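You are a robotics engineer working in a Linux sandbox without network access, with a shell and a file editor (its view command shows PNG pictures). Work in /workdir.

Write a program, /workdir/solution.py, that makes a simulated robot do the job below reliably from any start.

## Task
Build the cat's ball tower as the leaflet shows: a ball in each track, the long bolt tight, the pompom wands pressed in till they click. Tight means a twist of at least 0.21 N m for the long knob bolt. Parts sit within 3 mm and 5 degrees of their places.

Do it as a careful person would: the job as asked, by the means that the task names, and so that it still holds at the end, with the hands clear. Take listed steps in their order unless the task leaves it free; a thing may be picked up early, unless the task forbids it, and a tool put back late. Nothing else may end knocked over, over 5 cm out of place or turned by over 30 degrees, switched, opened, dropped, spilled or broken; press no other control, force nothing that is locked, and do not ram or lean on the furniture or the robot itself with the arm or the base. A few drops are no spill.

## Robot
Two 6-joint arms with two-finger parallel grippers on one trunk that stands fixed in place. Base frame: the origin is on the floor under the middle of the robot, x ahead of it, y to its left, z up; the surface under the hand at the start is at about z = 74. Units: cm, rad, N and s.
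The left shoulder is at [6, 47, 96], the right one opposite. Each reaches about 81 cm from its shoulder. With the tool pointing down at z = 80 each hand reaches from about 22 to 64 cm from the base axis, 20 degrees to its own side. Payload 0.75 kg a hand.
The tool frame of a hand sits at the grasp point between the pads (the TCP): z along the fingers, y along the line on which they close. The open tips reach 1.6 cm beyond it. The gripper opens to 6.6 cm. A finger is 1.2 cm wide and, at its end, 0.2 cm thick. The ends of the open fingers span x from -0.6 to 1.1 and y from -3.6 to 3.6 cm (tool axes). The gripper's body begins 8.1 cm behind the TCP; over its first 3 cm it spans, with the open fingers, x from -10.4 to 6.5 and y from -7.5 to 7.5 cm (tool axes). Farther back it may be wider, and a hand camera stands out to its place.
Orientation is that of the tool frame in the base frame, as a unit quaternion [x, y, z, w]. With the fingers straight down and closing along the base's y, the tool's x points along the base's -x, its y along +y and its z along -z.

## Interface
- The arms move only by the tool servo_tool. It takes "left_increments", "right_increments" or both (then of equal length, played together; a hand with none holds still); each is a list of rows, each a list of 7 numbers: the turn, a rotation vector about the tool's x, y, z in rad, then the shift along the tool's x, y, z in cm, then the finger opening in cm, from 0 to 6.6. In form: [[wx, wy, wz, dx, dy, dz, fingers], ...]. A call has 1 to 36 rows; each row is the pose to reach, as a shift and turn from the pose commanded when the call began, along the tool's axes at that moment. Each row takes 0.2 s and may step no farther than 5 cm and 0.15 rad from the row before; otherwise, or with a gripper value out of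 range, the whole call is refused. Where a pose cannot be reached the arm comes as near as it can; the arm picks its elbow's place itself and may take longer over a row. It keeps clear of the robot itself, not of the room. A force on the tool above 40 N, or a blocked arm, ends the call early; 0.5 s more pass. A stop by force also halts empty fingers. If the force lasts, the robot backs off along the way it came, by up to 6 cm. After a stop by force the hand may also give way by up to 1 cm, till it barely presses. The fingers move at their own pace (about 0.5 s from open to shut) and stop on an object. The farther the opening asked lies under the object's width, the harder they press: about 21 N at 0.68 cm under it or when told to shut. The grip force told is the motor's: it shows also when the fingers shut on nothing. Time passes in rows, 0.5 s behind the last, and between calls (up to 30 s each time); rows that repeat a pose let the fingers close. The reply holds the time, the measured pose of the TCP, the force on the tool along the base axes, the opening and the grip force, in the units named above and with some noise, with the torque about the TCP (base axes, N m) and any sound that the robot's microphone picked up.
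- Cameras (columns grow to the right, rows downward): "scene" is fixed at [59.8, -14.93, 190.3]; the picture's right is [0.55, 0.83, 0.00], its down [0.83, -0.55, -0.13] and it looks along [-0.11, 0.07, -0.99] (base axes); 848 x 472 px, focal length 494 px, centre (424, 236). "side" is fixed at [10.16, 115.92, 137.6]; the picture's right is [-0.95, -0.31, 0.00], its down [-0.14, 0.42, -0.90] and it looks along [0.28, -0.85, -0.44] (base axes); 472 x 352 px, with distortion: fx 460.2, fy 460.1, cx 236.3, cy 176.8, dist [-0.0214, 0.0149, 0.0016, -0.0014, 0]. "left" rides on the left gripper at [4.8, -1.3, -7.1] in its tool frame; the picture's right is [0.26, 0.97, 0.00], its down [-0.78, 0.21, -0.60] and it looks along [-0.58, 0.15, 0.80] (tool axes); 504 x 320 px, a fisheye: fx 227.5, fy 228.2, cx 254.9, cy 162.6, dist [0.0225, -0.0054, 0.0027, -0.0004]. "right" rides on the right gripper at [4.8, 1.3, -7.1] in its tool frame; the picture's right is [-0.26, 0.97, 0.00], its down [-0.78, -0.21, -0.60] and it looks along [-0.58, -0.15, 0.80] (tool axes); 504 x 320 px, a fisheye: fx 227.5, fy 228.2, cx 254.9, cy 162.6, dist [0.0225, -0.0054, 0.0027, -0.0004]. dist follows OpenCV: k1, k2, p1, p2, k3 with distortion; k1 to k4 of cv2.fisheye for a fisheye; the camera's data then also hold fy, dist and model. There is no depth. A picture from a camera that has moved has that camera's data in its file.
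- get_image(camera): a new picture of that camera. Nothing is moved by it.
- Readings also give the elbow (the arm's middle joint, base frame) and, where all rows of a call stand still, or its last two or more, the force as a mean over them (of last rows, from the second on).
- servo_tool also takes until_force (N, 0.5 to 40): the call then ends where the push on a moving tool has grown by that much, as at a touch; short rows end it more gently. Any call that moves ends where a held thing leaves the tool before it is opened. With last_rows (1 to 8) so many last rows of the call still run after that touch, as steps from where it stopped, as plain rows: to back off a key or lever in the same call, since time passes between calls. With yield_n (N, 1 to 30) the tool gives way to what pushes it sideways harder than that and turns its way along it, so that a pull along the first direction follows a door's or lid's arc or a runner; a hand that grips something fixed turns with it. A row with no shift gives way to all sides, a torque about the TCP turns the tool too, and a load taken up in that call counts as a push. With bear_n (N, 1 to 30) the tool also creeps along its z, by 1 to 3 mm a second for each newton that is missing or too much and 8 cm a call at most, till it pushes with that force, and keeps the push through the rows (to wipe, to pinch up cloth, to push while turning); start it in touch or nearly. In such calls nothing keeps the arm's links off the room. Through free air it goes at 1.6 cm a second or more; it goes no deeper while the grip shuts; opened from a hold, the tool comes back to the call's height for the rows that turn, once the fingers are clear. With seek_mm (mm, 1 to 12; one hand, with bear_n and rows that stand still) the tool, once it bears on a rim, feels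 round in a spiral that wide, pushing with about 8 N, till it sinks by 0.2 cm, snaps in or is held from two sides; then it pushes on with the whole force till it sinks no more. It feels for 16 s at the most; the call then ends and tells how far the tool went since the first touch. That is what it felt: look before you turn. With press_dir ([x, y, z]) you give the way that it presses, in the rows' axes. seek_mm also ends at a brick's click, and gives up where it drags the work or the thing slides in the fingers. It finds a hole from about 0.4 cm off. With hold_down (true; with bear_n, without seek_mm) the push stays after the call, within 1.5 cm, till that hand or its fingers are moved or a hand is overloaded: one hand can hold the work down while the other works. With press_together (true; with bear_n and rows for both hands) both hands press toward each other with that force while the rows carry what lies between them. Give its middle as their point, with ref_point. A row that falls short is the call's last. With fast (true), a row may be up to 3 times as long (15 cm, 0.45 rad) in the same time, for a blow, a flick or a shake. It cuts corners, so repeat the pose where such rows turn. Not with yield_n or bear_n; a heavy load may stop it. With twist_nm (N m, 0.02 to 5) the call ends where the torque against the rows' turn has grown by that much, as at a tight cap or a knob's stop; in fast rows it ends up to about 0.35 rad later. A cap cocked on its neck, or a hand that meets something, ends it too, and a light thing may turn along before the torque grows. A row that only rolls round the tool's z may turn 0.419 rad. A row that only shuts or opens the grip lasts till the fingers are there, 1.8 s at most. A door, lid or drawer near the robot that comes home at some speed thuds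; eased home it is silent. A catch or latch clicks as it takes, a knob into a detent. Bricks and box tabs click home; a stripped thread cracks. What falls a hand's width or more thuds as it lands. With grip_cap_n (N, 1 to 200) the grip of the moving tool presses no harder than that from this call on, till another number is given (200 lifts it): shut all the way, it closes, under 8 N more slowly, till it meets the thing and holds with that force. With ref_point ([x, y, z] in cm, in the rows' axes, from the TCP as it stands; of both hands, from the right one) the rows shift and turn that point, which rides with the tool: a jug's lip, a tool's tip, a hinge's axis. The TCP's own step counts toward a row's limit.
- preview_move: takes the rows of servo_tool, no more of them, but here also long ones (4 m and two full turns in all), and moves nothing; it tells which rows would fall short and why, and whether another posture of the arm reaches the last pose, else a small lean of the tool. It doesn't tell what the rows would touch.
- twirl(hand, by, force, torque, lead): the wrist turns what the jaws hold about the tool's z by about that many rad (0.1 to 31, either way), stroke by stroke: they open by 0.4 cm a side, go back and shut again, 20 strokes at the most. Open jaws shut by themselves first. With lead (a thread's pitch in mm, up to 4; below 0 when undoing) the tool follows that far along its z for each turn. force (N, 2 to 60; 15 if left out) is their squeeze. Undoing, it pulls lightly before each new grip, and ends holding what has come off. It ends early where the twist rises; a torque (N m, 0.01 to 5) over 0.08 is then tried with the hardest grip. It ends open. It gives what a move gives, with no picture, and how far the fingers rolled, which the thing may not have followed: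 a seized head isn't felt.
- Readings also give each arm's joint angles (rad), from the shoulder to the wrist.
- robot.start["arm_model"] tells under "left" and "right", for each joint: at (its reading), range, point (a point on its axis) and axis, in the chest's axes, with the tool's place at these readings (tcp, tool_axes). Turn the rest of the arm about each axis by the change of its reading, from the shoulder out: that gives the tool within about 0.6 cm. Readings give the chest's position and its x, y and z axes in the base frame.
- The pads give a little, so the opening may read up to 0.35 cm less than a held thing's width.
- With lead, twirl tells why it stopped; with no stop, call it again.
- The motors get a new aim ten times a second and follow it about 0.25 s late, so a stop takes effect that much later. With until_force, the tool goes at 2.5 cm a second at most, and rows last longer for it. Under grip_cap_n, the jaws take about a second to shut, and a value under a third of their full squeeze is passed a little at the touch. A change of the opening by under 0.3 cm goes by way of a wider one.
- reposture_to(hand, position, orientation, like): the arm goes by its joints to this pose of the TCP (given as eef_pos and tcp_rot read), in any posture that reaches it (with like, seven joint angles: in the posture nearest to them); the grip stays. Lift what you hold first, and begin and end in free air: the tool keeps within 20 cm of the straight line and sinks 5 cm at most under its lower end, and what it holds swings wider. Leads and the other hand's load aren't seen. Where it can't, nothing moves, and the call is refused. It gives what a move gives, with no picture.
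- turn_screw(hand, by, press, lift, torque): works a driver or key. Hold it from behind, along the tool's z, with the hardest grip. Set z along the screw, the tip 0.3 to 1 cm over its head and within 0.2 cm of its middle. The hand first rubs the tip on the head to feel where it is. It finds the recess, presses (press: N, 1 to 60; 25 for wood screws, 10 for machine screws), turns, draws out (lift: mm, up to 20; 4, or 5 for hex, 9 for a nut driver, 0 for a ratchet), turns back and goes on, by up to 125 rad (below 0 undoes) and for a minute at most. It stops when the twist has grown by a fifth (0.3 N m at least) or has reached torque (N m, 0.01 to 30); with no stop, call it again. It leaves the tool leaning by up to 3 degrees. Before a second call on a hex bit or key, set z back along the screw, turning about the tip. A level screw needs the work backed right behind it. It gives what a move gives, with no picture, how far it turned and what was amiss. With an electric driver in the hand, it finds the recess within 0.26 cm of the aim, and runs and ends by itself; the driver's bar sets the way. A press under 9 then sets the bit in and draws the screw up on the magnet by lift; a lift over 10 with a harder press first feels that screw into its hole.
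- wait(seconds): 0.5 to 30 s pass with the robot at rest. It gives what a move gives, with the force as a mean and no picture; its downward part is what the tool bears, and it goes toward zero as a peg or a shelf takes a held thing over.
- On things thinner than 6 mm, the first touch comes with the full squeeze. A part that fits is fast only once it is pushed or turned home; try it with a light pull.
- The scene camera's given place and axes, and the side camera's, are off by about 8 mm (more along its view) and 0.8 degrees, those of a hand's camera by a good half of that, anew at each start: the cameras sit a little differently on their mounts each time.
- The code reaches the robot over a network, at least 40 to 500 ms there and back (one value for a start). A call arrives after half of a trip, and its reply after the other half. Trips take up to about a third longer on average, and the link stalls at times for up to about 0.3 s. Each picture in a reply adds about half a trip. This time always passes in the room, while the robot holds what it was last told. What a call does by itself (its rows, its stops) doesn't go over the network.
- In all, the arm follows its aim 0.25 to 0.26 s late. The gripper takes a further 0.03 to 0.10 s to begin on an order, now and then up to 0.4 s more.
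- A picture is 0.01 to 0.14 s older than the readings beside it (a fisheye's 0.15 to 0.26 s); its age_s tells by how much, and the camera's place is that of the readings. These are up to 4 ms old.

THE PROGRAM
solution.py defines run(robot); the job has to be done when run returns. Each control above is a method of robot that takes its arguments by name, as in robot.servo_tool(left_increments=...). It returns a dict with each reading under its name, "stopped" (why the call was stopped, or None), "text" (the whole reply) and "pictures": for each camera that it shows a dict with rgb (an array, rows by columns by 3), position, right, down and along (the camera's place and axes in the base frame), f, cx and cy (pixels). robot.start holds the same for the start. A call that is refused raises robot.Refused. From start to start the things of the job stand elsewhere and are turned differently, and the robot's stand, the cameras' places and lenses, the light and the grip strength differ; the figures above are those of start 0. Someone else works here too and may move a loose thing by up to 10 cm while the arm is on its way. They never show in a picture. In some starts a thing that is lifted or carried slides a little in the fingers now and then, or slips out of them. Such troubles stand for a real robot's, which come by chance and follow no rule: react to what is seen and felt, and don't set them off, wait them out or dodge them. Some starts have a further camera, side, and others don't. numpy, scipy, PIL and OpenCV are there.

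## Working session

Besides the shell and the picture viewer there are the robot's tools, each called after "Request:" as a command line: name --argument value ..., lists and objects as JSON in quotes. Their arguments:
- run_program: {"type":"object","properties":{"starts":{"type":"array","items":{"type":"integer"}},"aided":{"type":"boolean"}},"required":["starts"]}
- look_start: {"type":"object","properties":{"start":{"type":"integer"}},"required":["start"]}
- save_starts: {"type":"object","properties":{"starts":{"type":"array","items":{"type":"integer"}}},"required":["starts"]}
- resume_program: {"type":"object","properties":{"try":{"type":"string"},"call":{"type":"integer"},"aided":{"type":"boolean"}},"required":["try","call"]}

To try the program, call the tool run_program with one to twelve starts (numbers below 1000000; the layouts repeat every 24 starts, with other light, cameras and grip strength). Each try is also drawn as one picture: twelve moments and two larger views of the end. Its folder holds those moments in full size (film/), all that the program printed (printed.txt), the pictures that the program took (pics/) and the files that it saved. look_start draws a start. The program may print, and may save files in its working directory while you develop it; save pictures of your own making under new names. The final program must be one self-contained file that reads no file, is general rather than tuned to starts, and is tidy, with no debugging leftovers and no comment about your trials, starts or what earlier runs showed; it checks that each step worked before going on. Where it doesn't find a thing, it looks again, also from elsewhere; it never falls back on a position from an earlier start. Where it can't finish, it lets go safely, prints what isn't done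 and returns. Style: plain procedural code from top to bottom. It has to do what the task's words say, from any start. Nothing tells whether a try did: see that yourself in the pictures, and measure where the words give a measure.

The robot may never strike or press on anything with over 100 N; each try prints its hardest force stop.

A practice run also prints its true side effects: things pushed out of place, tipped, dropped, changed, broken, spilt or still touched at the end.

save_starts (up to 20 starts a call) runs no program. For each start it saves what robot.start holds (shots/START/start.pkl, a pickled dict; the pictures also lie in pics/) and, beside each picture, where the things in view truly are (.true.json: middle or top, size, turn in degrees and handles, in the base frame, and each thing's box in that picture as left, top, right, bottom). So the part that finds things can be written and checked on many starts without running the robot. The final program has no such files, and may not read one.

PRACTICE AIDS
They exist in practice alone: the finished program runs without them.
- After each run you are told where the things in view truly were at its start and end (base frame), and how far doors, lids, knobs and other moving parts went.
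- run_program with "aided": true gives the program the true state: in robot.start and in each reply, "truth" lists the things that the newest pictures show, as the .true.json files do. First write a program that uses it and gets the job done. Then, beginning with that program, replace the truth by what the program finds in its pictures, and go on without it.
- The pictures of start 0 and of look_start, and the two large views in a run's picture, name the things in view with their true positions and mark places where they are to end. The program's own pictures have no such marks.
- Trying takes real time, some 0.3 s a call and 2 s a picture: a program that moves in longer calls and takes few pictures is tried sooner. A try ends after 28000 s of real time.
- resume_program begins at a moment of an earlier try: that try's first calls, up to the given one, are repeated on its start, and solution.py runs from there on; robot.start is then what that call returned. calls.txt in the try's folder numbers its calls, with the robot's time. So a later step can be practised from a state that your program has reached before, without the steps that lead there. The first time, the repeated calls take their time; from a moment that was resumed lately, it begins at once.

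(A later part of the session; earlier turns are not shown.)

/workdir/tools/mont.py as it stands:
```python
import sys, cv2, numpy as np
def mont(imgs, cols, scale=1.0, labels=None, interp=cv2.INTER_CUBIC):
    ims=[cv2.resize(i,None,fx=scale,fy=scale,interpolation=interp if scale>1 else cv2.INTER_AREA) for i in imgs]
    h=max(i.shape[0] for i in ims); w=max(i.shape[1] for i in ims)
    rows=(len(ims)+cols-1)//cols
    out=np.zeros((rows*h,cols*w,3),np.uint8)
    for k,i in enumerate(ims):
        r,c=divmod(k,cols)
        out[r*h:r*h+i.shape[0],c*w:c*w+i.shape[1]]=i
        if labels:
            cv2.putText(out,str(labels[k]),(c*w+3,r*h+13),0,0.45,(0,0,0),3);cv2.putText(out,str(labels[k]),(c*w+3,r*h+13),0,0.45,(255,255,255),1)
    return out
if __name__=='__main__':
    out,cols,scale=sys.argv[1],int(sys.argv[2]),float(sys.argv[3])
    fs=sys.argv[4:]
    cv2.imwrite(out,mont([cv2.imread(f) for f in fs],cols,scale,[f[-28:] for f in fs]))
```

```bash
cd /workdir && cat src/g_hand.py src/h_fit.py src/k_main.py src/y_dev.py src/x5.py
```

```text
# ---------------------------------------------------------------- taking parts

def best_of(*fits):
    return max(fits, key=lambda pair: pair[1])


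def see_part(cam, kind, guess, span, tilt=3 * DEG):
    """A part's pose near a guess, and how well it fits."""
    model = part_model(kind)
    spread = [span] * 3 + [tilt, tilt, max(tilt, 6 * DEG)]
    best = fit(cam, guess, model, spread, reaches=(10, 6, 3, 2))
    if best[1] < 0.8 or span > 0.6:
        rough = search(cam, guess, model, span, max(span / 6, 0.1), np.linspace(-span, span, 7))
        best = best_of(best, fit(cam, rough, model, spread, guess, (10, 6, 3, 2)))
    if kind in LYING:
        rough = best[0] if best[1] > 0.5 else guess
        shifts = grid(0.6, 0.06, np.linspace(-0.6, 0.6, 5)) @ swing(UP, unit((rough - cam["T"])[:3, 3])).T
        rough = shifted(rough, shifts[agreement(cam, rough, model, shifts).argmax()])
        best = best_of(best, fit(cam, rough, model, spread, guess, (4, 3, 2)))
    keep_fit(cam, kind, *best, guess)  # dev
    return best


def locate(cam, thing):
    """Lays the map onto a close picture and finds the thing in it, also where it has been moved or has fallen."""
    kind, shifts = thing["kind"], grid(3, 0.25)
    near = [each for each in things("loose") + [top_disc()] if length(each["T"][:3, 3] - thing["T"][:3, 3]) < 18]
    votes = sum(match(cam, each["T"], lambda eye: outline(each["kind"], eye), shifts, 0.4) * (1 + (each is thing)) for each in near)
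    votes = ndimage.gaussian_filter(votes.reshape(25, 25), 1).ravel() - 0.03 * length(shifts)
    guess = shifted(thing["T"], shifts[votes.argmax()])
    T, quality = fit_disc(cam, guess, kind, 2) if kind in DISCS else see_part(cam, kind, guess, 1.0)
    keep_fit(cam, kind, T, quality, thing["T"])  # dev
    if quality < 0.7 and kind not in DISCS:
        for found in loose_in(cam, kind, around(guess[:3, 3], 8 if kind == "wand" else 3))[:2]:
            T, quality = best_of((T, quality), see_part(cam, kind, found["T"], 1.0, 8 * DEG))
    if quality < 0.5:
        raise Trouble(f"the {kind} is not where it was seen")
    shift_map(T[:3, 3] - thing["T"][:3, 3] if length((T - guess)[:2, 3]) < 1.2 else shifts[votes.argmax()])
    thing["T"] = T


def close_in(robot, hand, kind, T, grasp, backs):
    """Goes in along the fingers onto a grasp, looking at each of these distances. Gives the part's pose."""
    for back in backs:
        settle(robot, hand, drawn_back(T @ grasp, back), within=0.4, speed=2.0)
        cam = look(robot, hand)
        seen, quality = see_part(cam, kind, T, 0.5, 1.5 * DEG)
        if quality > 0.4:
            T = seen
        elif back:
            raise Trouble(f"the {kind} has gone from under the hand")
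    far = length(apply(T @ grasp, PINCH) - apply(ARMS[hand]["tool"], PINCH)) > 0.5
    (settle if far else trim)(robot, hand, T @ grasp, within=0.09)
    if length(apply(T @ grasp, PINCH) - apply(ARMS[hand]["tool"], PINCH)) > 0.5:
        raise Trouble(f"the fingers do not get to the {kind}")
    return T


def take_hold(robot, hand, kind, T):
    """Shuts the fingers on a part. Gives its pose in the tool's frame."""
    arm = ARMS[hand]
    grip = inverse(arm["tool"]) @ T
    fingers(robot, hand, WIDTHS[kind] + 0.5)
    fingers(robot, hand, 0)
    note("gap", kind, arm["gap"])  # dev
    if not max(WIDTHS[kind] - 0.45, 0.1) < arm["gap"] < WIDTHS[kind] + 0.35:
        fingers(robot, hand, WIDTHS[kind] + 1.5)
        raise Trouble(f"the fingers missed the {kind}")
    return grip @ FLIP if kind == "post" and apply(inverse(grip), PINCH)[2] < 0 else grip


def see_rod(cam, kind, tool, grip):
    """A slim part between the fingers, where it can only have slid and swung."""
    def score(turn):
        T = tool @ pose(PINCH, rot_y(turn * DEG)) @ pose(-PINCH) @ grip
        scores = agreement(cam, T, model, shifts) - 0.04 * length(shifts) - 0.001 * abs(turn)
        return shifted(T, shifts[scores.argmax()]), scores.max()

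    model, shifts = part_model(kind), grid(0.64, 0.08)[:, [0, 2, 1]] @ tool[:3, :3].T
    grip = pose(grip[:3, 3] * [1, 0, 1], swing(grip[:3, 2], unit(grip[:3, 2] * [1, 0, 1])) @ grip[:3, :3])
    axes = np.kron(np.eye(2), tool[:3, :3])
    spread = axes / np.array([0.3, 0.1 if kind == "bolt" else 0.02, 0.3, 1.5 * DEG, 4 * DEG, 1.5 * DEG]) ** 2 @ axes.T
    best = (None, -1)
    for turns in (range(-8, 9, 4), range(-60, 61, 5)):
        if best[1] < 0.65:
            best = best_of(best, fit(cam, best_of(*map(score, turns))[0], model, spread, reaches=(4, 3, 2)))
    keep_fit(cam, kind, *best, tool @ grip)  # dev
    return best


def see_load(cam, hand, span=0.4):
    """Measures anew how a part sits in the fingers."""
    arm, load = ARMS[hand], ARMS[hand]["load"]
    if load["kind"] in LYING:
        T, quality = see_rod(cam, load["kind"], arm["tool"], load["grip"])
    else:
        T, quality = see_part(cam, load["kind"], arm["tool"] @ load["grip"], span)
        for turn in (0, -12, 12, -25, 25, -40, 40):
            if quality < 0.6:
                guess = arm["tool"] @ pose(PINCH, rot_y(turn * DEG)) @ pose(-PINCH) @ load["grip"]
                T, quality = best_of((T, quality), see_part(cam, load["kind"], guess, 1.0, 8 * DEG))
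    if quality > 0.4:
        load["grip"] = inverse(arm["tool"]) @ T
    note("  grip", apply(inverse(load["grip"]), PINCH), load["grip"][:3, 2])  # dev
    return quality


def pick_up(robot, kind, costs):
    """Takes the handiest loose part of a kind off the table. Gives the hand."""
    if not things("loose", kind):
        hunt(robot, kind)
    choices = []
    for thing in things("loose", kind):
        on_tower = length((thing["T"] - WORLD["tower"])[:2, 3]) < SHAPES["base"][0][0]
        for hand in HANDS:
            cost, grasp = best_grasp(hand, thing, costs, 2 * failures_at(thing))
            choices.append((cost + 4 * failures_at(thing) - 8 * thing["score"] - 30 * on_tower, hand, thing, grasp))
    cost, hand, thing, grasp = min(choices, key=lambda choice: choice[0])
    note("pick", kind, hand, thing["T"][:3, 3], cost + 8 * thing["score"], "lean", np.arccos(-grasp[2, 2]) / DEG)  # dev
    chance = 2 * failures_at(thing)
    WORLD["failures"].append((kind, thing["T"][:3, 3]))
    if not np.isfinite(cost):
        raise Trouble(f"no hand can get at a {kind}")
    arm = ARMS[hand]
    park(robot, other(hand))
    arm["opening"] = 6.6
    travel(robot, hand, drawn_back(thing["T"] @ grasp, 11 if kind == "wand" else 9))
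    locate(look(robot, hand), thing)
    cost, grasp = best_grasp(hand, thing, costs, chance, arm["tool"])
    if not np.isfinite(cost):
        raise Trouble(f"the {hand} hand cannot get at the {kind}")
    tool = thing["T"] @ grasp
    if length(step_to(arm["tool"], drawn_back(tool, 10)) * [1, 1, 1, 15, 15, 15]) > 4:
        travel(robot, hand, drawn_back(tool, 10))
        locate(look(robot, hand), thing)
    room = room_for(hand, (thing["T"] @ grasp)[None], WIDTHS[kind] + 1.0, skip=thing)[0]
    arm["opening"] = WIDTHS[kind] + 1.0 + float(np.clip(room - 0.3, 0, 1.3))
    T = close_in(robot, hand, kind, thing["T"], grasp, (3,) if kind == "ball" else (3.5, 0))
    thing["grip"] = take_hold(robot, hand, kind, T)
    thing["state"], arm["load"] = "held", thing
    if T[2, 3] < BOARD + 3.5 and length((T - WORLD["tower"])[:2, 3]) > SHAPES["base"][0][0]:
        WORLD["free places"].append((kind, T))
    glide(robot, hand, shifted(arm["tool"], 5 * UP), 1.8)
    see_load(look(robot, hand), hand, 1.0 if kind in HUB else 0.4)
    WORLD["failures"].pop()
    return hand


def let_go(robot, hand, back=5.0):
    arm = ARMS[hand]
    thing, arm["load"] = arm["load"], None
    fingers(robot, hand, WIDTHS[thing["kind"]] + 0.9)
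    glide(robot, hand, drawn_back(arm["tool"], back), 1.8)


def hand_over(robot, giver, costs):
    """Passes a part to the other hand, and gives that hand."""
    taker, thing = other(giver), ARMS[giver]["load"]
    kind = thing["kind"]
    tool, grasp = plan_meeting(giver, costs)
    travel(robot, giver, tool)
    see_load(look(robot, giver), giver)
    T = ARMS[giver]["tool"] @ thing["grip"]
    ARMS[taker]["opening"] = min(WIDTHS[kind] + 2.8, 6.6)
    travel(robot, taker, drawn_back(T @ grasp, 6))
    T, quality = see_part(look(robot, taker), kind, T, 2.4, 4 * DEG)
    if quality < 0.35:
        raise Trouble(f"the {taker} hand does not see the {kind} held out to it")
    T = close_in(robot, taker, kind, T, grasp, (2.5, 0))
    thing["grip"] = take_hold(robot, taker, kind, T)
    ARMS[taker]["load"] = thing
    let_go(robot, giver)
    see_load(look(robot, taker), taker, 1.0 if kind in HUB else 0.4)
    return taker


def best_placing(hand, poses):
    """Of these poses in the tower's frame, the one that suits the part as it is held; None if none does."""
    load = ARMS[hand]["load"]
    cost = placing_effort(hand, load["kind"], poses, inverse(load["grip"]))
    note("placing", cost.min())  # dev
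    return poses[cost.argmin()] if np.isfinite(cost.min()) else None


def fetch(robot, kind, place):
    """Gets a part into a hand that can fit it. Gives the hand and the part's pose to be in the tower's frame."""
    costs = fitting_costs(kind, place)
    hand = next((hand for hand in HANDS if ARMS[hand]["load"]), None) or pick_up(robot, kind, costs)
    for _ in range(4):
        grip = ARMS[hand]["load"]["grip"]
        if kind not in ("post", "wand") or (grip[2, 2] < -0.55 and grip[0, 2] < 0.1):
            park(robot, other(hand))
            goal = best_placing(hand, placings(kind, place, grip))
            if goal is not None:
                return hand, goal
        hand = hand_over(robot, hand, costs)
    raise Trouble(f"the {kind} does not come to sit well in a hand")


# ---------------------------------------------------------------- guiding a part by sight
# Poses named X, goal or place are in the tower's frame, whose origin is the middle of the base's top.

def raised(T, height):
    return shifted(T, height * UP)


def fix(hand, X):
    """Ties a hand's readings to the tower, given the tool's pose as just seen."""
    arm, R = ARMS[hand], WORLD["tower"][:3, :3]
    arm["tower"] = pose(arm["tool"][:3, 3] - R @ X[:3, 3], R)
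    arm["twist"] = inverse(arm["tool"]) @ arm["tower"] @ X


def unfix(hand):
    ARMS[hand].update(tower=WORLD["tower"], twist=np.eye(4))


def tower_seen_by(hand):
    arm = ARMS[hand]
    return arm["tool"] @ inverse(arm["tool"] @ arm["twist"]) @ arm["tower"]


def part_now(hand):
    return inverse(tower_seen_by(hand)) @ ARMS[hand]["tool"] @ ARMS[hand]["load"]["grip"]


def tool_for(hand, X):
    arm = ARMS[hand]
    return arm["tower"] @ X @ inverse(arm["twist"] @ arm["load"]["grip"])


def behind(cam, kind, T, margin=2):
    """The picture less what this part hides."""
    cam = dict(cam, free=cam["free"].copy())
    cover_part(cam, kind, T, margin)
    return cam


def sight(robot, hand):
    """Measures with a hand's own camera where its part is."""
    arm, load = ARMS[hand], ARMS[hand]["load"]
    cam = look(robot, hand)
    see_load(cam, hand)
    seen = see_tower(behind(cam, load["kind"], arm["tool"] @ load["grip"]), tower_seen_by(hand))
    fix(hand, inverse(seen) @ arm["tool"])
    note_part(hand)  # dev


def viewpoints(hand, marks, busy):
    """Poses from which a free hand sees these points while the other works at the poses busy, and their costs."""
    arm, worker, count = ARMS[hand], ARMS[other(hand)], 6000
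    heading, rise, distance, roll = DICE.uniform([0, 22 * DEG, 20, 0], [2 * np.pi, 52 * DEG, 36, 2 * np.pi], (count, 4)).T
    eyes = marks[0] + distance[:, None] * (level(heading) * np.cos(rise)[:, None] + UP * np.sin(rise)[:, None])
    along = unit(unit(marks - eyes[:, None]).mean(1) + DICE.normal(0, 0.14, (count, 3)))
    right = unit(np.cross(along, UP))
    right = right * np.cos(roll)[:, None] + np.cross(along, right) * np.sin(roll)[:, None]
    views = np.tile(np.eye(4), (count, 1, 1))
    views[:, :3] = np.stack([right, np.cross(along, right), along, eyes], 2)
    tools = views @ inverse(arm["mount"])
    in_sight = sample(arm["eye"]["free"], project(arm["eye"], (marks - tools[:, None, :3, 3]) @ tools[:, :3, :3]))
    cost = 0.2 * distance + ((rise - 36 * DEG) / (12 * DEG)) ** 2 + 10 * (2 - in_sight.mean(1) - in_sight[:, 0])
    keep = np.argsort(cost + 60 * np.maximum(0.42 - slack(hand, tools), 0) ** 2)[:700]
    tools, eyes, cost = tools[keep], eyes[keep], cost[keep]

    body = np.concatenate([placed(busy, hand_spheres(worker["gap"])[3::4]), placed(busy, PALM), link_spheres(other(hand), busy)], 1)
    load = placed(busy @ worker["load"]["grip"], part_spheres(worker["load"]["kind"]))
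    own = np.concatenate([placed(tools, hand_spheres(6.6)[::4]), placed(tools, PALM), link_spheres(hand, tools)], 1)
    apart = np.minimum(between(own, np.vstack([*body, *load])), room_for(hand, tools, 6.6) + 1)
    lines = eyes[:, None] + (marks[0] - eyes[:, None]) * np.linspace(0, 0.8, 12)[:, None]
    hidden = between(np.concatenate([lines, 0 * lines[..., :1]], 2), body[-1])
    cost += effort(hand, tools, 6.6) + np.where(apart > 3, 0.5 * np.maximum(6 - apart, 0) ** 2, np.inf)
    return tools, cost + np.maximum(3.5 - hidden, 0) ** 2


def post_watcher(robot, hand, tool):
    ARMS[hand]["opening"] = 6.6
    travel(robot, hand, tool)
    unfix(hand)


def watch_tower(robot, hand, margin=3):
    """The other hand's picture, less the working hand, and the tower's pose in it."""
    arm, load, watcher = ARMS[hand], ARMS[hand]["load"], other(hand)
    cam = look(robot, watcher)
    part = tower_seen_by(watcher) @ part_now(hand)
    cover_fingers(cam, part @ inverse(load["grip"]), arm["gap"])
    cover_spheres(cam, placed(part @ inverse(load["grip"]), PALM), 0.3)
    seen = see_tower(behind(cam, load["kind"], part, margin), tower_seen_by(watcher))
    fix(watcher, inverse(seen) @ ARMS[watcher]["tool"])
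    return cam, seen


def watch_disc(robot, hand, span=0.4):
    """Measures with the other hand's camera where this hand's disc is."""
    load = ARMS[hand]["load"]
    cam, seen = watch_tower(robot, hand, int(3 + 6 * span))
    T, quality = see_part(cam, load["kind"], seen @ part_now(hand), span, 5 * DEG)
    if span > 1 or quality < 0.6:
        T, quality = max((T, quality), fit_disc(cam, T, load["kind"], 1.5), key=lambda pair: pair[1])
    if quality < 0.4:
        raise Trouble(f"the {load['kind']} is not to be seen over the tower")
    fix(hand, inverse(seen) @ T @ inverse(load["grip"]))
    note_part(hand)  # dev


# ---------------------------------------------------------------- fitting parts

PIN = 0.9


def hover(robot, hand, goal, height):
    unfix(hand)
    travel(robot, hand, tool_for(hand, raised(goal, height)))


def height_over(hand, goal):
    return part_now(hand)[2, 3] - goal[2, 3]


def foot_of(hand):
    """The middle of the part's lower end, in the tool's frame."""
    load = ARMS[hand]["load"]
    return apply(ARMS[hand]["twist"] @ load["grip"], SHAPES[load["kind"]][0][1] * UP)


def steer(robot, hand, X, within):
    """Brings the part to this pose, by the wrist alone where it is nearly there."""
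    tool, foot = tool_for(hand, X), foot_of(hand)
    miss = step_to(ARMS[hand]["tool"] @ pose(foot), tool @ pose(foot))
    (settle if length(miss * [1, 1, 1, 12, 12, 12]) > 0.6 else trim)(robot, hand, tool, foot, within)


def bear_down(robot, hand, way, force):
    """Goes straight down by the way that is left, and pushes there with this force."""
    tool = ARMS[hand]["tool"]
    path = joints(hand, np.array([raised(tool, -max(way, 0) * share) for share in (0.35, 0.7, 1, 1, 1)]))
    return follow(robot, hand, path, -force * np.linspace(0.2, 1, 5)[:, None] * UP, free=False, until_force=40)


def relax(robot, hand):
    """Takes all push off the tool where it stands."""
    q = joints(hand, ARMS[hand]["tool"])
    send(robot, hand, [tool_pose(hand, q + friction(hand, q)[0] + ARMS[hand]["drift"])] * 2)


def feel_for_hole(robot, hand):
    arm = ARMS[hand]
    lever = jacobian_at(hand, joints(hand, arm["tool"]))[:3]
    way = arm["command"][:3, :3].T @ unit(lever * SOFTNESS @ lever.T @ -UP)
    send(robot, hand, [arm["command"]] * 3, bear_n=10, seek_mm=4, press_dir=[float(value) for value in way])
    forget_command(hand)


def thread_pins(robot, hand, goal, measure):
    """Lowers a part from just above its place until pins and holes have met."""
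    for attempt in range(6):
        steer(robot, hand, raised(goal, PIN + 0.5), 0.3)
        measure(robot, hand)
        if length(step_to(part_now(hand), goal) * [1, 1, 0, 10, 10, 10]) > 0.9:
            steer(robot, hand, raised(goal, PIN + 0.5), 0.3)
            measure(robot, hand)
        aside = level(attempt * 2.1) * 0.12 * (attempt > 1)
        steer(robot, hand, shifted(goal, aside + (PIN + 0.25) * UP), 0.05)
        creep(robot, hand, (PIN - 0.6 - height_over(hand, goal)) * UP)
        note_part(hand, "crept")  # dev
        if height_over(hand, goal) > PIN - 0.35:
            bear_down(robot, hand, 0.3, 3)
            note_part(hand, "bore")  # dev
        if height_over(hand, goal) > PIN - 0.35 and attempt in (2, 4) and ARMS[hand]["load"]["kind"] not in HUB:
            feel_for_hole(robot, hand)
        measure(robot, hand)
        X = part_now(hand)
        if X[2, 3] - goal[2, 3] < PIN - 0.3 and length((X - goal)[:2, 3]) < 0.4 and X[2, 2] > np.cos(8 * DEG):
            note("threaded", ARMS[hand]["load"]["kind"], attempt)  # dev
            return
        glide(robot, hand, raised(ARMS[hand]["tool"], 1.5), 1.0)
    raise Trouble(f"the {ARMS[hand]['load']['kind']} does not go into its place")


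def check_seat(robot, hand, kind, goal):
    """Measures a part that has been let go; where it sits in its place it counts as built."""
    cam = look(robot, hand)
    seen = see_tower(behind(cam, kind, tower_seen_by(hand) @ goal, 6), tower_seen_by(hand))
    T, quality = see_part(cam, kind, seen @ goal, 0.3)
    X = inverse(seen) @ T
    note("seat", kind, (X - goal)[:3, 3], np.arccos(min(X[2, 2], 1)) / DEG, quality)  # dev
    if quality < 0.4 or length((X - goal)[:3, 3]) > 0.3 or X[2, 2] < np.cos(5 * DEG):
        raise Trouble(f"the {kind} does not sit in its place")
    add_to_tower(kind, goal)


def fit_peg(robot, kind, place):
    """Sets a post into its hole, or presses a wand in till it clicks."""
    hand, goal = fetch(robot, kind, place)
    hover(robot, hand, goal, 5.5)
    sight(robot, hand)
    thread_pins(robot, hand, goal, sight)
    for force in (12,) if kind == "post" else (12, 20, 28):
        reply = bear_down(robot, hand, height_over(hand, goal), force)
        note_part(hand, "pushed")  # dev
        if "click" in reply["text"]:
            break
    relax(robot, hand)
    let_go(robot, hand)
    check_seat(robot, hand, kind, goal)


def fit_ball(robot, kind, place):
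    hand, goal = fetch(robot, kind, place)
    hover(robot, hand, goal, 5.0)
    sight(robot, hand)
    steer(robot, hand, raised(goal, 1.8), 0.3)
    sight(robot, hand)
    steer(robot, hand, raised(goal, 0.2), 0.2)
    let_go(robot, hand)
    park(robot, hand)
    top = top_disc()
    centre, radius = top["T"][:3, 3], SHAPES[top["kind"]][0][0]
    balls = spot(scene_view(robot), kind, around(centre, radius), centre[2] - GROOVE)
    note("balls", [(round(score, 2), length((T[:3, 3] - centre)[:2])) for score, T in balls], place[0, 3])  # dev
    if not any(score > 0.5 and abs(length((T[:3, 3] - centre)[:2]) - place[0, 3]) < 1.5 for score, T in balls):
        raise Trouble("the ball is not in its track")
    add_to_tower(kind, goal)


def fit_disc_on_posts(robot, kind, place):
    hand, goal = fetch(robot, kind, place)
    hover(robot, hand, goal, 9.0)
    radius = SHAPES[kind][0][0]
    marks = np.vstack([0 * UP, circle(0 * UP, radius, 12, "", 0)[0], circle(-5 * UP, radius + 1.5, 12, "", 0)[0]])
    busy = np.array([tool_for(hand, raised(goal, height)) for height in (9, 6, 3, 0)])
    tools, costs = viewpoints(other(hand), apply(WORLD["tower"] @ goal, marks), busy)
    note("view", costs.min(), apply(inverse(WORLD["tower"] @ goal), (tools[costs.argmin()] @ ARMS[other(hand)]["mount"])[:3, 3]))  # dev
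    if not np.isfinite(costs.min()):
        raise Trouble("the free hand finds no place to watch from")
    post_watcher(robot, other(hand), tools[costs.argmin()])
    watch_tower(robot, hand, 12)
    glide(robot, hand, tool_for(hand, raised(goal, 4.0)))
    watch_disc(robot, hand, 2.5)
    steer(robot, hand, raised(goal, 3.0), 0.5)
    thread_pins(robot, hand, goal, watch_disc)
    bear_down(robot, hand, height_over(hand, goal), 12 if kind == "roof" else 2)
    relax(robot, hand)
    watch_disc(robot, hand)  # dev
    let_go(robot, hand)
    check_seat(robot, other(hand), kind, goal)


# ---------------------------------------------------------------- the job

def farthest_first(points):
    tower = WORLD["tower"]
    shoulder = ARMS[nearest_hand(tower[:3, 3])]["shoulder"]
    return sorted(points, key=lambda point: -length(apply(tower, point) - shoulder))


def leaflet_steps():
    """The steps in the leaflet's order: what to do, with which part, and that part's place."""
    steps = []
    for floor, (below, above) in enumerate(zip(DISCS, DISCS[1:])):
        top = 5.0 * floor
        steps += [(fit_peg, "post", pose(hole + (top + 1.5) * UP)) for hole in farthest_first(hole_places(below))]
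        steps.append((fit_ball, "ball", pose([(HUB[below] + SHAPES[below][0][0] - RIM) / 2, 0, top - GROOVE + BALL])))
        steps.append((fit_disc_on_posts, above, pose((top + 3.0 - SHAPES[above][0][1]) * UP)))
    roof = steps[-1][2][2, 3]
    steps += [(fit_peg, "wand", pose(hole + (roof + 1.2) * UP)) for hole in farthest_first(hole_places("roof"))]
    return steps


def back_off(robot):
    """Gets both hands out of whatever they are near."""
    for hand in sorted(HANDS, key=lambda hand: ARMS[hand]["load"] is not None):
        arm = ARMS[hand]
        if not arm["load"] and arm["opening"] < arm["gap"] + 0.1 and arm["gap"] < 6:
            fingers(robot, hand, arm["gap"] + 0.8)
        if room_for(hand, arm["tool"][None], arm["gap"], load=arm["load"])[0] < 3:
            glide(robot, hand, raised(arm["tool"], 4) if arm["load"] else drawn_back(arm["tool"], 4), 1.5)


def keep_trying(robot, action, *details):
    """Does one step, beginning anew with a fresh look at the table after each mishap."""
    for attempt in range(7):
        try:
            if attempt:
                back_off(robot)
            if things("built"):
                survey(robot)
            return action(robot, *details)
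        except Trouble as trouble:
            note("TROUBLE", trouble)  # dev
            DEV["troubles"].append(str(trouble))  # dev
            if len(DEV["troubles"]) > DEV["patience"]: raise  # dev
            last = trouble
    raise last


import pickle, time, traceback, sys
np.set_printoptions(precision=2, suppress=True, linewidth=220)
DEV = {"n": 0, "t": 0.0, "calls": 0, "troubles": [], "patience": 5}


def note(*a):
    with open("log.txt", "a") as f:
        print("[%d %.0fs]" % (DEV["calls"], DEV["t"]), *[round(float(x), 2) if isinstance(x, (float, np.floating)) else x for x in a], file=f)


def keep_look(cam, hand):
    DEV["n"] += 1
    cam["n"] = DEV["n"]
    d = {k: v for k, v in cam.items() if k not in ("rgb", "free", "cues")}
    d.update(hand=hand, png=cv2.imencode(".png", DEV["raw"][..., ::-1])[1], call=DEV["calls"])
    if hand in ARMS:
        d.update(tool=ARMS[hand]["tool"], gap=ARMS[hand]["gap"])
    with open("looks.pkl", "ab") as f:
        pickle.dump(d, f)
    note("look", DEV["n"], hand)


def keep_fit(cam, kind, T, quality, prior=None, quiet=False):
    with open("fits.pkl", "ab") as f:
        pickle.dump((cam.get("n"), kind, T, quality, prior, [(t["kind"], t["place"]) for t in things("built")] if kind == "tower" else None), f)
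    if not quiet: note("  fit", kind, "q", quality, T[:3, 3], "axis", T[:3, 2], "" if prior is None else step_to(prior, T) * [1, 1, 1, 57, 57, 57])


def keep_state(tag, *extra):
    with open("states.pkl", "ab") as f:
        pickle.dump((DEV["calls"], DEV["t"], tag, ARMS, {k: v for k, v in globals().get("WORLD", {}).items() if k != "view"}, extra), f)
    note("STATE", tag)


class Spy:
    def __init__(self, robot):
        self.r = robot
        self.start = robot.start
        self.Refused = robot.Refused
        self.truth = robot.start.get("truth")

    def __getattr__(self, name):
        def call(**k):
            r = getattr(self.r, name)(**k)
            DEV["calls"] += 1
            DEV["t"] = r.get("time_s", DEV["t"])
            if r.get("truth"):
                self.truth = DEV["truth"] = r["truth"]
            if name == "get_image":
                DEV["raw"] = np.asarray(r["pictures"][k["camera"]]["rgb"])
            plain = ("eef_pos", "tcp_rot", "contact_force", "wrist_torque", "finger_gap", "grasp_force", "joint angles", "elbow", "mean force", "z of")
            extra = {a: b for a, b in r.items() if b is not None and not a.endswith(plain) and not a.startswith(("chest", "stopped in", "stops so")) and a not in ("text", "truth", "pictures", "time_s", "taken")}
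            if extra:
                note("  !!", name, extra)
            return r
        return call


def true_things(name):
    return [t for t in DEV["truth"] if name in t["name"]]


def note_part(hand, tag="part"):
    X = part_now(hand)
    kind = ARMS[hand]["load"]["kind"]
    extra = ""
    if DEV.get("truth") and tag == "part" and kind in DISCS:
        name = {"wide": "wide", "narrow": "narrow", "roof": "roof"}[kind]
        a, b = true_things(name), true_things("base")
        if a and b:
            R = WORLD["tower"][:3, :3]
            extra = ("TRUE", R.T @ (np.array(a[0]["centre"]) - b[0]["centre"]), "yaw", wrap(a[0]["yaw"] - b[0]["yaw"], 120), "tilt", a[0]["tilt"], "base", b[0]["centre"])
    note("  ", tag, kind, "foot", apply(X, SHAPES[kind][0][1] * UP), "axis", X[:2, 2] * 57.3, "yaw", wrap(bearing(X[:3, 0]) / DEG, 120), "F", ARMS[hand]["force"], *extra)


def run(robot):
    robot=Spy(robot);DEV['truth']=robot.truth;set_up_arms(robot);done=0
    try:
        keep_trying(robot,find_base)
        for i,step in enumerate(leaflet_steps()[:LAST]):
            keep_state(i);keep_trying(robot,*step);done+=1
    except Exception as e: note(traceback.format_exc());print(repr(e)[:100])
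    keep_state('end');print('done',done,len(DEV['troubles']))
LAST=5;DEV["patience"]=3
```

View /workdir/start0/pics/000_scene.png

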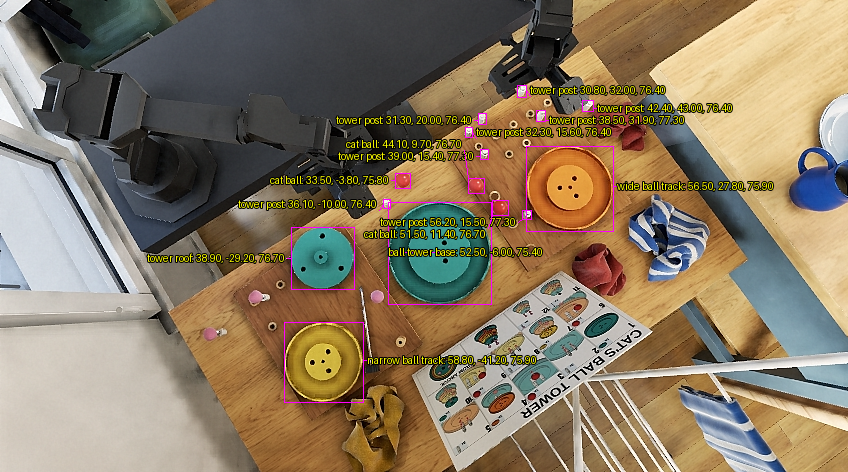

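```bash
cd /workdir && cat tools/dev.py tools/show.py tools/build.sh; ls runs/009_start4; cat tools/fake.py
```

```text
import sys; sys.path.insert(0,'/workdir/tools')
import pickle,glob,os,json,time
for f in sorted(glob.glob('/workdir/src/[a-w]_*.py')): exec(compile(open(f).read(),f,'exec'))
from mont import mont
np.set_printoptions(precision=2,suppress=True,linewidth=200)
def draw(cam,items,s=1.0,mask=True,text=None):
    im=np.clip(cam['rgb'][...,::-1],0,255).astype(np.uint8).copy()
    if mask:
        e=cv2.morphologyEx((cam['free']>.5).astype(np.uint8),cv2.MORPH_GRADIENT,np.ones((2,2),np.uint8))>0; im[e]=(255,80,0)
    im=cv2.resize(im,None,fx=s,fy=s,interpolation=cv2.INTER_CUBIC)
    for T,model in items:
        for e in edges_for(cam,T,model):
            for u in project(cam,apply(T,e[0])):
                if np.abs(u).max()<3000: cv2.circle(im,tuple(np.round((u+.5)*s-.5).astype(int)),int(s>1.9),(255,0,255) if e[3] in('white','teal','bright') else (0,255,0),-1)
    if text: cv2.putText(im,text,(3,im.shape[0]-6),0,.45,(255,255,255),1)
    return im
def unpickle(f):
    out=[]
    if not os.path.exists(f): return out
    with open(f,'rb') as F:
        while True:
            try: out.append(pickle.load(F))
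            except Exception: return out
def rundir(r): return r if os.path.isdir(r) else sorted(glob.glob('/workdir/runs/'+r.replace('_','_start')))[0]
def recam(d):
    raw=cv2.imdecode(d['png'],1);cam=dict(d,raw=raw,rgb=cv2.GaussianBlur(raw[...,::-1].astype(np.float32),(0,0),.6),cues={})
    cam['free']=np.ones(raw.shape[:2],np.float32)
    if 'tool' in d: cover_fingers(cam,d['tool'],d['gap'])
    return cam
def looks(r): return {d['n']:d for d in unpickle(rundir(r)+'/looks.pkl')}
ARMS['left']['shoulder']=np.array([6.01,46.99,96.01]);ARMS['right']['shoulder']=np.array([6.01,-47.01,96.01])
def note(*a,**k): pass
keep_fit=keep_look=note_part=note
def set_built(b):
    WORLD['things']=[];WORLD['tower']=np.eye(4)
    for k,p in b: add_to_tower(k,p)
def frames(r):
    """per look: (n, look dict, list of fits, log text after it)"""
    import re
    L=looks(r);F=unpickle(rundir(r)+'/fits.pkl');parts=re.split(r'\] look (\d+) ',open(rundir(r)+'/log.txt').read());txt=dict(zip(map(int,parts[1::2]),parts[2::2]))
    return [(n,L[n],[f[1:] for f in F if f[0]==n],txt.get(n,'')) for n in L]
"""python3 tools/show.py cols scale run:n,n,n [run:n ...]  -> v/a.png with the fits drawn (scale<0: no overlay); crop with run:n@x,y,w,h"""
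from dev import *
cols,sc=int(sys.argv[1]),float(sys.argv[2]);ims=[]
def set_built(b):
    WORLD['things']=[];WORLD['tower']=np.eye(4)
    for k,p in b: add_to_tower(k,p)
for a in sys.argv[3:]:
    r,ns=a.split(':');ns,*crop=ns.split('@');L=looks(r);F=unpickle(rundir(r)+'/fits.pkl')
    for n in eval('['+ns+']'):
        cam=recam(L[n]);items=[]
        for m,kind,T,q,prior,built in F:
            if m==n and T is not None and sc>0:
                if kind=='tower': set_built(built);items.append((T,tower_outline))
                else: items.append((T,part_model(kind)))
        s=abs(sc);im=draw(cam,items,s,mask=False)
        if crop: x,y,w,h=[int(v*s) for v in eval(crop[0])];im=np.ascontiguousarray(im[y:y+h,x:x+w])
        cv2.putText(im,f'{r}:{n}',(3,im.shape[0]-6),0,.45,(255,255,255),1);ims.append(im)
cv2.imwrite('/workdir/v/a.png',mont(ims,cols))
cd /workdir; cat src/[a-w]_*.py src/y_dev.py $1 > solution.py; python3 -c "import solution"
calls.txt
film
film.png
fits.pkl
log.txt
looks.pkl
pics
printed.txt
solution.py
states.pkl
"""crude kinematic stand-in for logic tests: python3 tools/fake.py START [solution file]"""
import sys,os,importlib.util
sys.path.insert(0,'/workdir/tools')
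from dev import *
from truth import truth
class Refused(Exception): pass
COL={'base':(30,130,125),'wide':(225,125,30),'narrow':(215,180,50),'roof':(40,160,150)}
class Fake:
    Refused=Refused
    def __init__(s,n):
        s.start=d=pickle.load(open(f'/workdir/shots/{n}/start.pkl','rb'));take_readings(d);s.t=0;s.pics=0;s.calls=0
        s.cmd={h:ARMS[h]['tool'].copy() for h in HANDS};s.q={h:joints(h,s.cmd[h]) for h in HANDS};s.gap={h:6.6 for h in HANDS};s.hold={h:None for h in HANDS}
        s.things=[];rng=np.random.default_rng(n)
        for t in truth(n):
            k=[k for k in ('base','wide','narrow','roof','post','cat ball') if k in t['name']]
            if not k: continue
            k=k[0].replace('cat ','');c=np.array(t['centre']);R=rot_z((t['yaw']+90)*DEG)
            if k in DISCS: c[2]=t['foot_top_z'][0]-SHAPES[k][0][1]
            if k=='post' and t['tilt']>45: R=R@rot_y(np.pi/2)
            if all(length(o['T'][:3,3]-c)>.5 for o in s.things): s.things.append({'kind':k,'T':pose(c,R)})
        s.b=b=s.things[0]['T'][:3,3];area=np.array([b[0]-25,b[0]+18.5,b[1]-62,b[1]+58]);cam=camera(d['pictures']['scene'])
        for h in HANDS: cover_arm(cam,h,.5)
        off=b-spot(cam,'base',around(b,5),TABLE)[0][1][:3,3];off[2]=0
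        for k in('bolt','wand'): s.things+=[{'kind':k,'T':shifted(T,off)} for sc,T in spot(cam,k,area)[:COUNTS[k]] if sc>.45]
        for k,c in COUNTS.items():
            while sum(t['kind']==k for t in s.things)<c:
                p=b*[1,1,0]+[rng.uniform(-21,-8),rng.uniform(-45,-10) if k=='wand' else rng.uniform(10,45),TABLE-SHAPES[k][0][1]]
                if min(distance_to(t['kind'],t['T'],np.array([[*p,0]])) for t in s.things)>4: s.things.append({'kind':k,'T':pose(p)})
        s.things.append({'kind':'tube','T':pose([b[0]+11.3,b[1]-18.3,82.9])})
        s.meta={k:dict(v) for k,v in d['pictures'].items()};s.turned=0
        for h in HANDS: d['pictures'][h]=s.render(h)
    def tool(s,h): return tool_pose(h,s.q[h])
    def render(s,name):
        p=dict(s.meta[name])
        if name in HANDS:
            T=s.tool(name)@nominal_mount(name);p.update(position=T[:3,3],right=T[:3,0],down=T[:3,1],along=T[:3,2])
        cam=camera(p);im=np.zeros(p['rgb'].shape,np.uint8);im[:]=(170,125,85);eye=cam['T'][:3,3]
        def fill(P,c):
            P=P[unit(P-eye)@cam['T'][:3,2]>-.1]
            if len(P)>2: cv2.fillConvexPoly(im,cv2.convexHull(np.round(np.clip(project(cam,P),-2000,2000)*16).astype(np.int32)),c,cv2.LINE_8,4)
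        def ring(T,c,r): return apply(T,circle(np.array(c,float),r,64,'',0)[0])
        def cyl(T,r,z0,z1,c):
            Z=np.linspace(z0,z1,2+int((z1-z0)/1.5))
            for a,b in zip(Z,Z[1:]): fill(np.vstack([ring(T,a*UP,r),ring(T,b*UP,r)]),c)
        if name=='scene': fill(s.b*[1,1,0]+np.array([[19.5,-20,74],[19.5,20,74],[28,20,100],[28,-20,100]]),(235,235,235))
        for t in sorted(s.things,key=lambda t:(round(t['T'][2,3]+(3 if t['kind']=='ball' else 0)*.4),-length(t['T'][:3,3]-eye))):
            k,T=t['kind'],t['T'];S=SHAPES[k]
            if k in DISCS:
                c=np.array(COL[k]);cyl(T,*S[0],(c*.8).tolist());top=1.4*(k=='roof')
                fill(ring(T,top*UP,HUB.get(k,1.5)),(c*1.1).tolist());fill(ring(T,top*UP,.38),(20,20,20))
                for hp in hole_places(k): fill(ring(T,hp,.51),(20,20,20))
            elif k=='ball': fill(sphere_edge(T[:3,3],BALL,eye,'')[0],(220,40,30))
            elif k=='tube': cyl(T,*S[0],(220,185,130));fill(ring(T,0*UP,.4),(50,40,30))
            elif k=='bolt': cyl(T,*S[0],(170,170,170));cyl(T,*S[1],(25,25,25))
            else:
                for c in S[:3]: cyl(T,*c,(235,232,225))
                if k=='wand': fill(sphere_edge(apply(T,POMPOM_HEIGHT*UP),POMPOM,eye,'')[0],(240,130,170))
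        for h in HANDS:
            for side in(-1,1):
                rings=[[(x,side*(s.gap[h]/2+y),z) for x in(x0,x1) for y in(y0,y1)] for z,x0,x1,y0,y1 in FINGER]
                for a,b in zip(rings,rings[1:]): fill(apply(s.tool(h),a+b),(30,30,32))
        p['rgb']=im;return p
    def reply(s,stopped=None,text=''):
        s.calls+=1;r={'stopped':stopped,'text':text,'time_s':s.t}
        for h in HANDS:
            T=s.tool(h);r.update({h+'_eef_pos':T[:3,3],h+'_tcp_rot':Rotation.from_matrix(T[:3,:3]).as_quat(),h+'_finger_gap':s.gap[h],h+'_contact_force':[0,0,0],h+'_wrist_torque':[0,0,0],h+'_grasp_force':0})
        return r
    def get_image(s,camera): s.pics+=1;s.t+=.5;return {'pictures':{camera:s.render(camera)},'text':'','stopped':None}
    def wait(s,seconds): s.t+=seconds;return s.reply()
    def servo_tool(s,**k):
        text='';stopped=None
        for h in HANDS:
            rows=k.get(h+'_increments')
            if not rows: continue
            assert len(rows)<=36
            T0=s.cmd[h];last=np.zeros(7)
            for r in np.array(rows):
                assert length(r[3:6]-last[3:6])<=5 and length(rotvec(rot(r[:3])@rot(last[:3]).T))<=.15 and 0<=r[6]<=6.6,(r,last)
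                last=r;s.cmd[h]=T0@pose(r[3:6],rot(r[:3]));m,b=friction(h,s.q[h]);c=joints(h,s.cmd[h])-m;q0=s.q[h];s.q[h]=np.clip(s.q[h],c-b,c+b);s.t+=.2
                if s.hold[h] and s.hold[h][0]['kind'] not in('ball','bolt'):
                    t,g,_=s.hold[h];P=s.tool(h)@g
                    if length((P[:3,3]-s.b)[:2])<9:
                        floor=max(o['T'][2,3] for o in s.things if o is not t and o['kind'] in DISCS and length((o['T'][:3,3]-s.b)[:2])<3)+{'post':1.5,'wand':1.2,'roof':5.2}.get(t['kind'],5)
                        z0=(tool_pose(h,q0)@g)[2,3]
                        if P[2,3]<floor and P[2,3]<z0: s.q[h]=q0+(s.q[h]-q0)*np.clip((z0-floor)/(z0-P[2,3]),0,1)
                T=s.tool(h);held=s.hold[h]
                if held and r[6]>s.gap[h]:
                    s.hold[h]=None;t=held[0]
                    if t['kind']=='wand': pass
                    if t['kind']=='bolt' and t['T'][2,2]>.95 and not any(s.hold.values()): t['T']=pose(s.b+18.4*UP)
                    held=None
                if held:
                    if held[2]:
                        s.turned+=abs(rotvec(T@held[1]@inverse(held[0]['T']))[2])
                    held[0]['T']=T@held[1]
                    if held[2] and s.turned>12 and 'twist_nm' in k: stopped='twist';break
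                    if held[0]['kind']=='wand' and 'until_force' in k: text='a click'
                else:
                    if r[6]<.05:
                        P=np.array([[*apply(T,PINCH),0]]);d,i=min((distance_to(t['kind'],t['T'],P),i) for i,t in enumerate(s.things));t=s.things[i]
                        if d<.1:
                            knob=t['kind']=='bolt' and length(P[0,:3]-t['T'][:3,3])<1.5
                            s.hold[h]=(t,inverse(T)@t['T'],knob);s.gap[h]=(3 if knob else WIDTHS[t['kind']])-.12;continue
                    s.gap[h]=r[6]
        s.t+=.8;return s.reply(stopped,text)
if __name__=='__main__':
    n=int(sys.argv[1]);f=Fake(n);d=f'/tmp/fake/{n}';os.makedirs(d,exist_ok=True);os.system(f'rm -f {d}/*')
    spec=importlib.util.spec_from_file_location('sol',sys.argv[2] if len(sys.argv)>2 else '/workdir/solution.py');S=importlib.util.module_from_spec(spec);spec.loader.exec_module(S)
    os.chdir(d);t0=time.process_time();S.run(f);print(n,'sim %.0fs pics %d calls %d cpu %.0fs'%(f.t,f.pics,f.calls,time.process_time()-t0))
```

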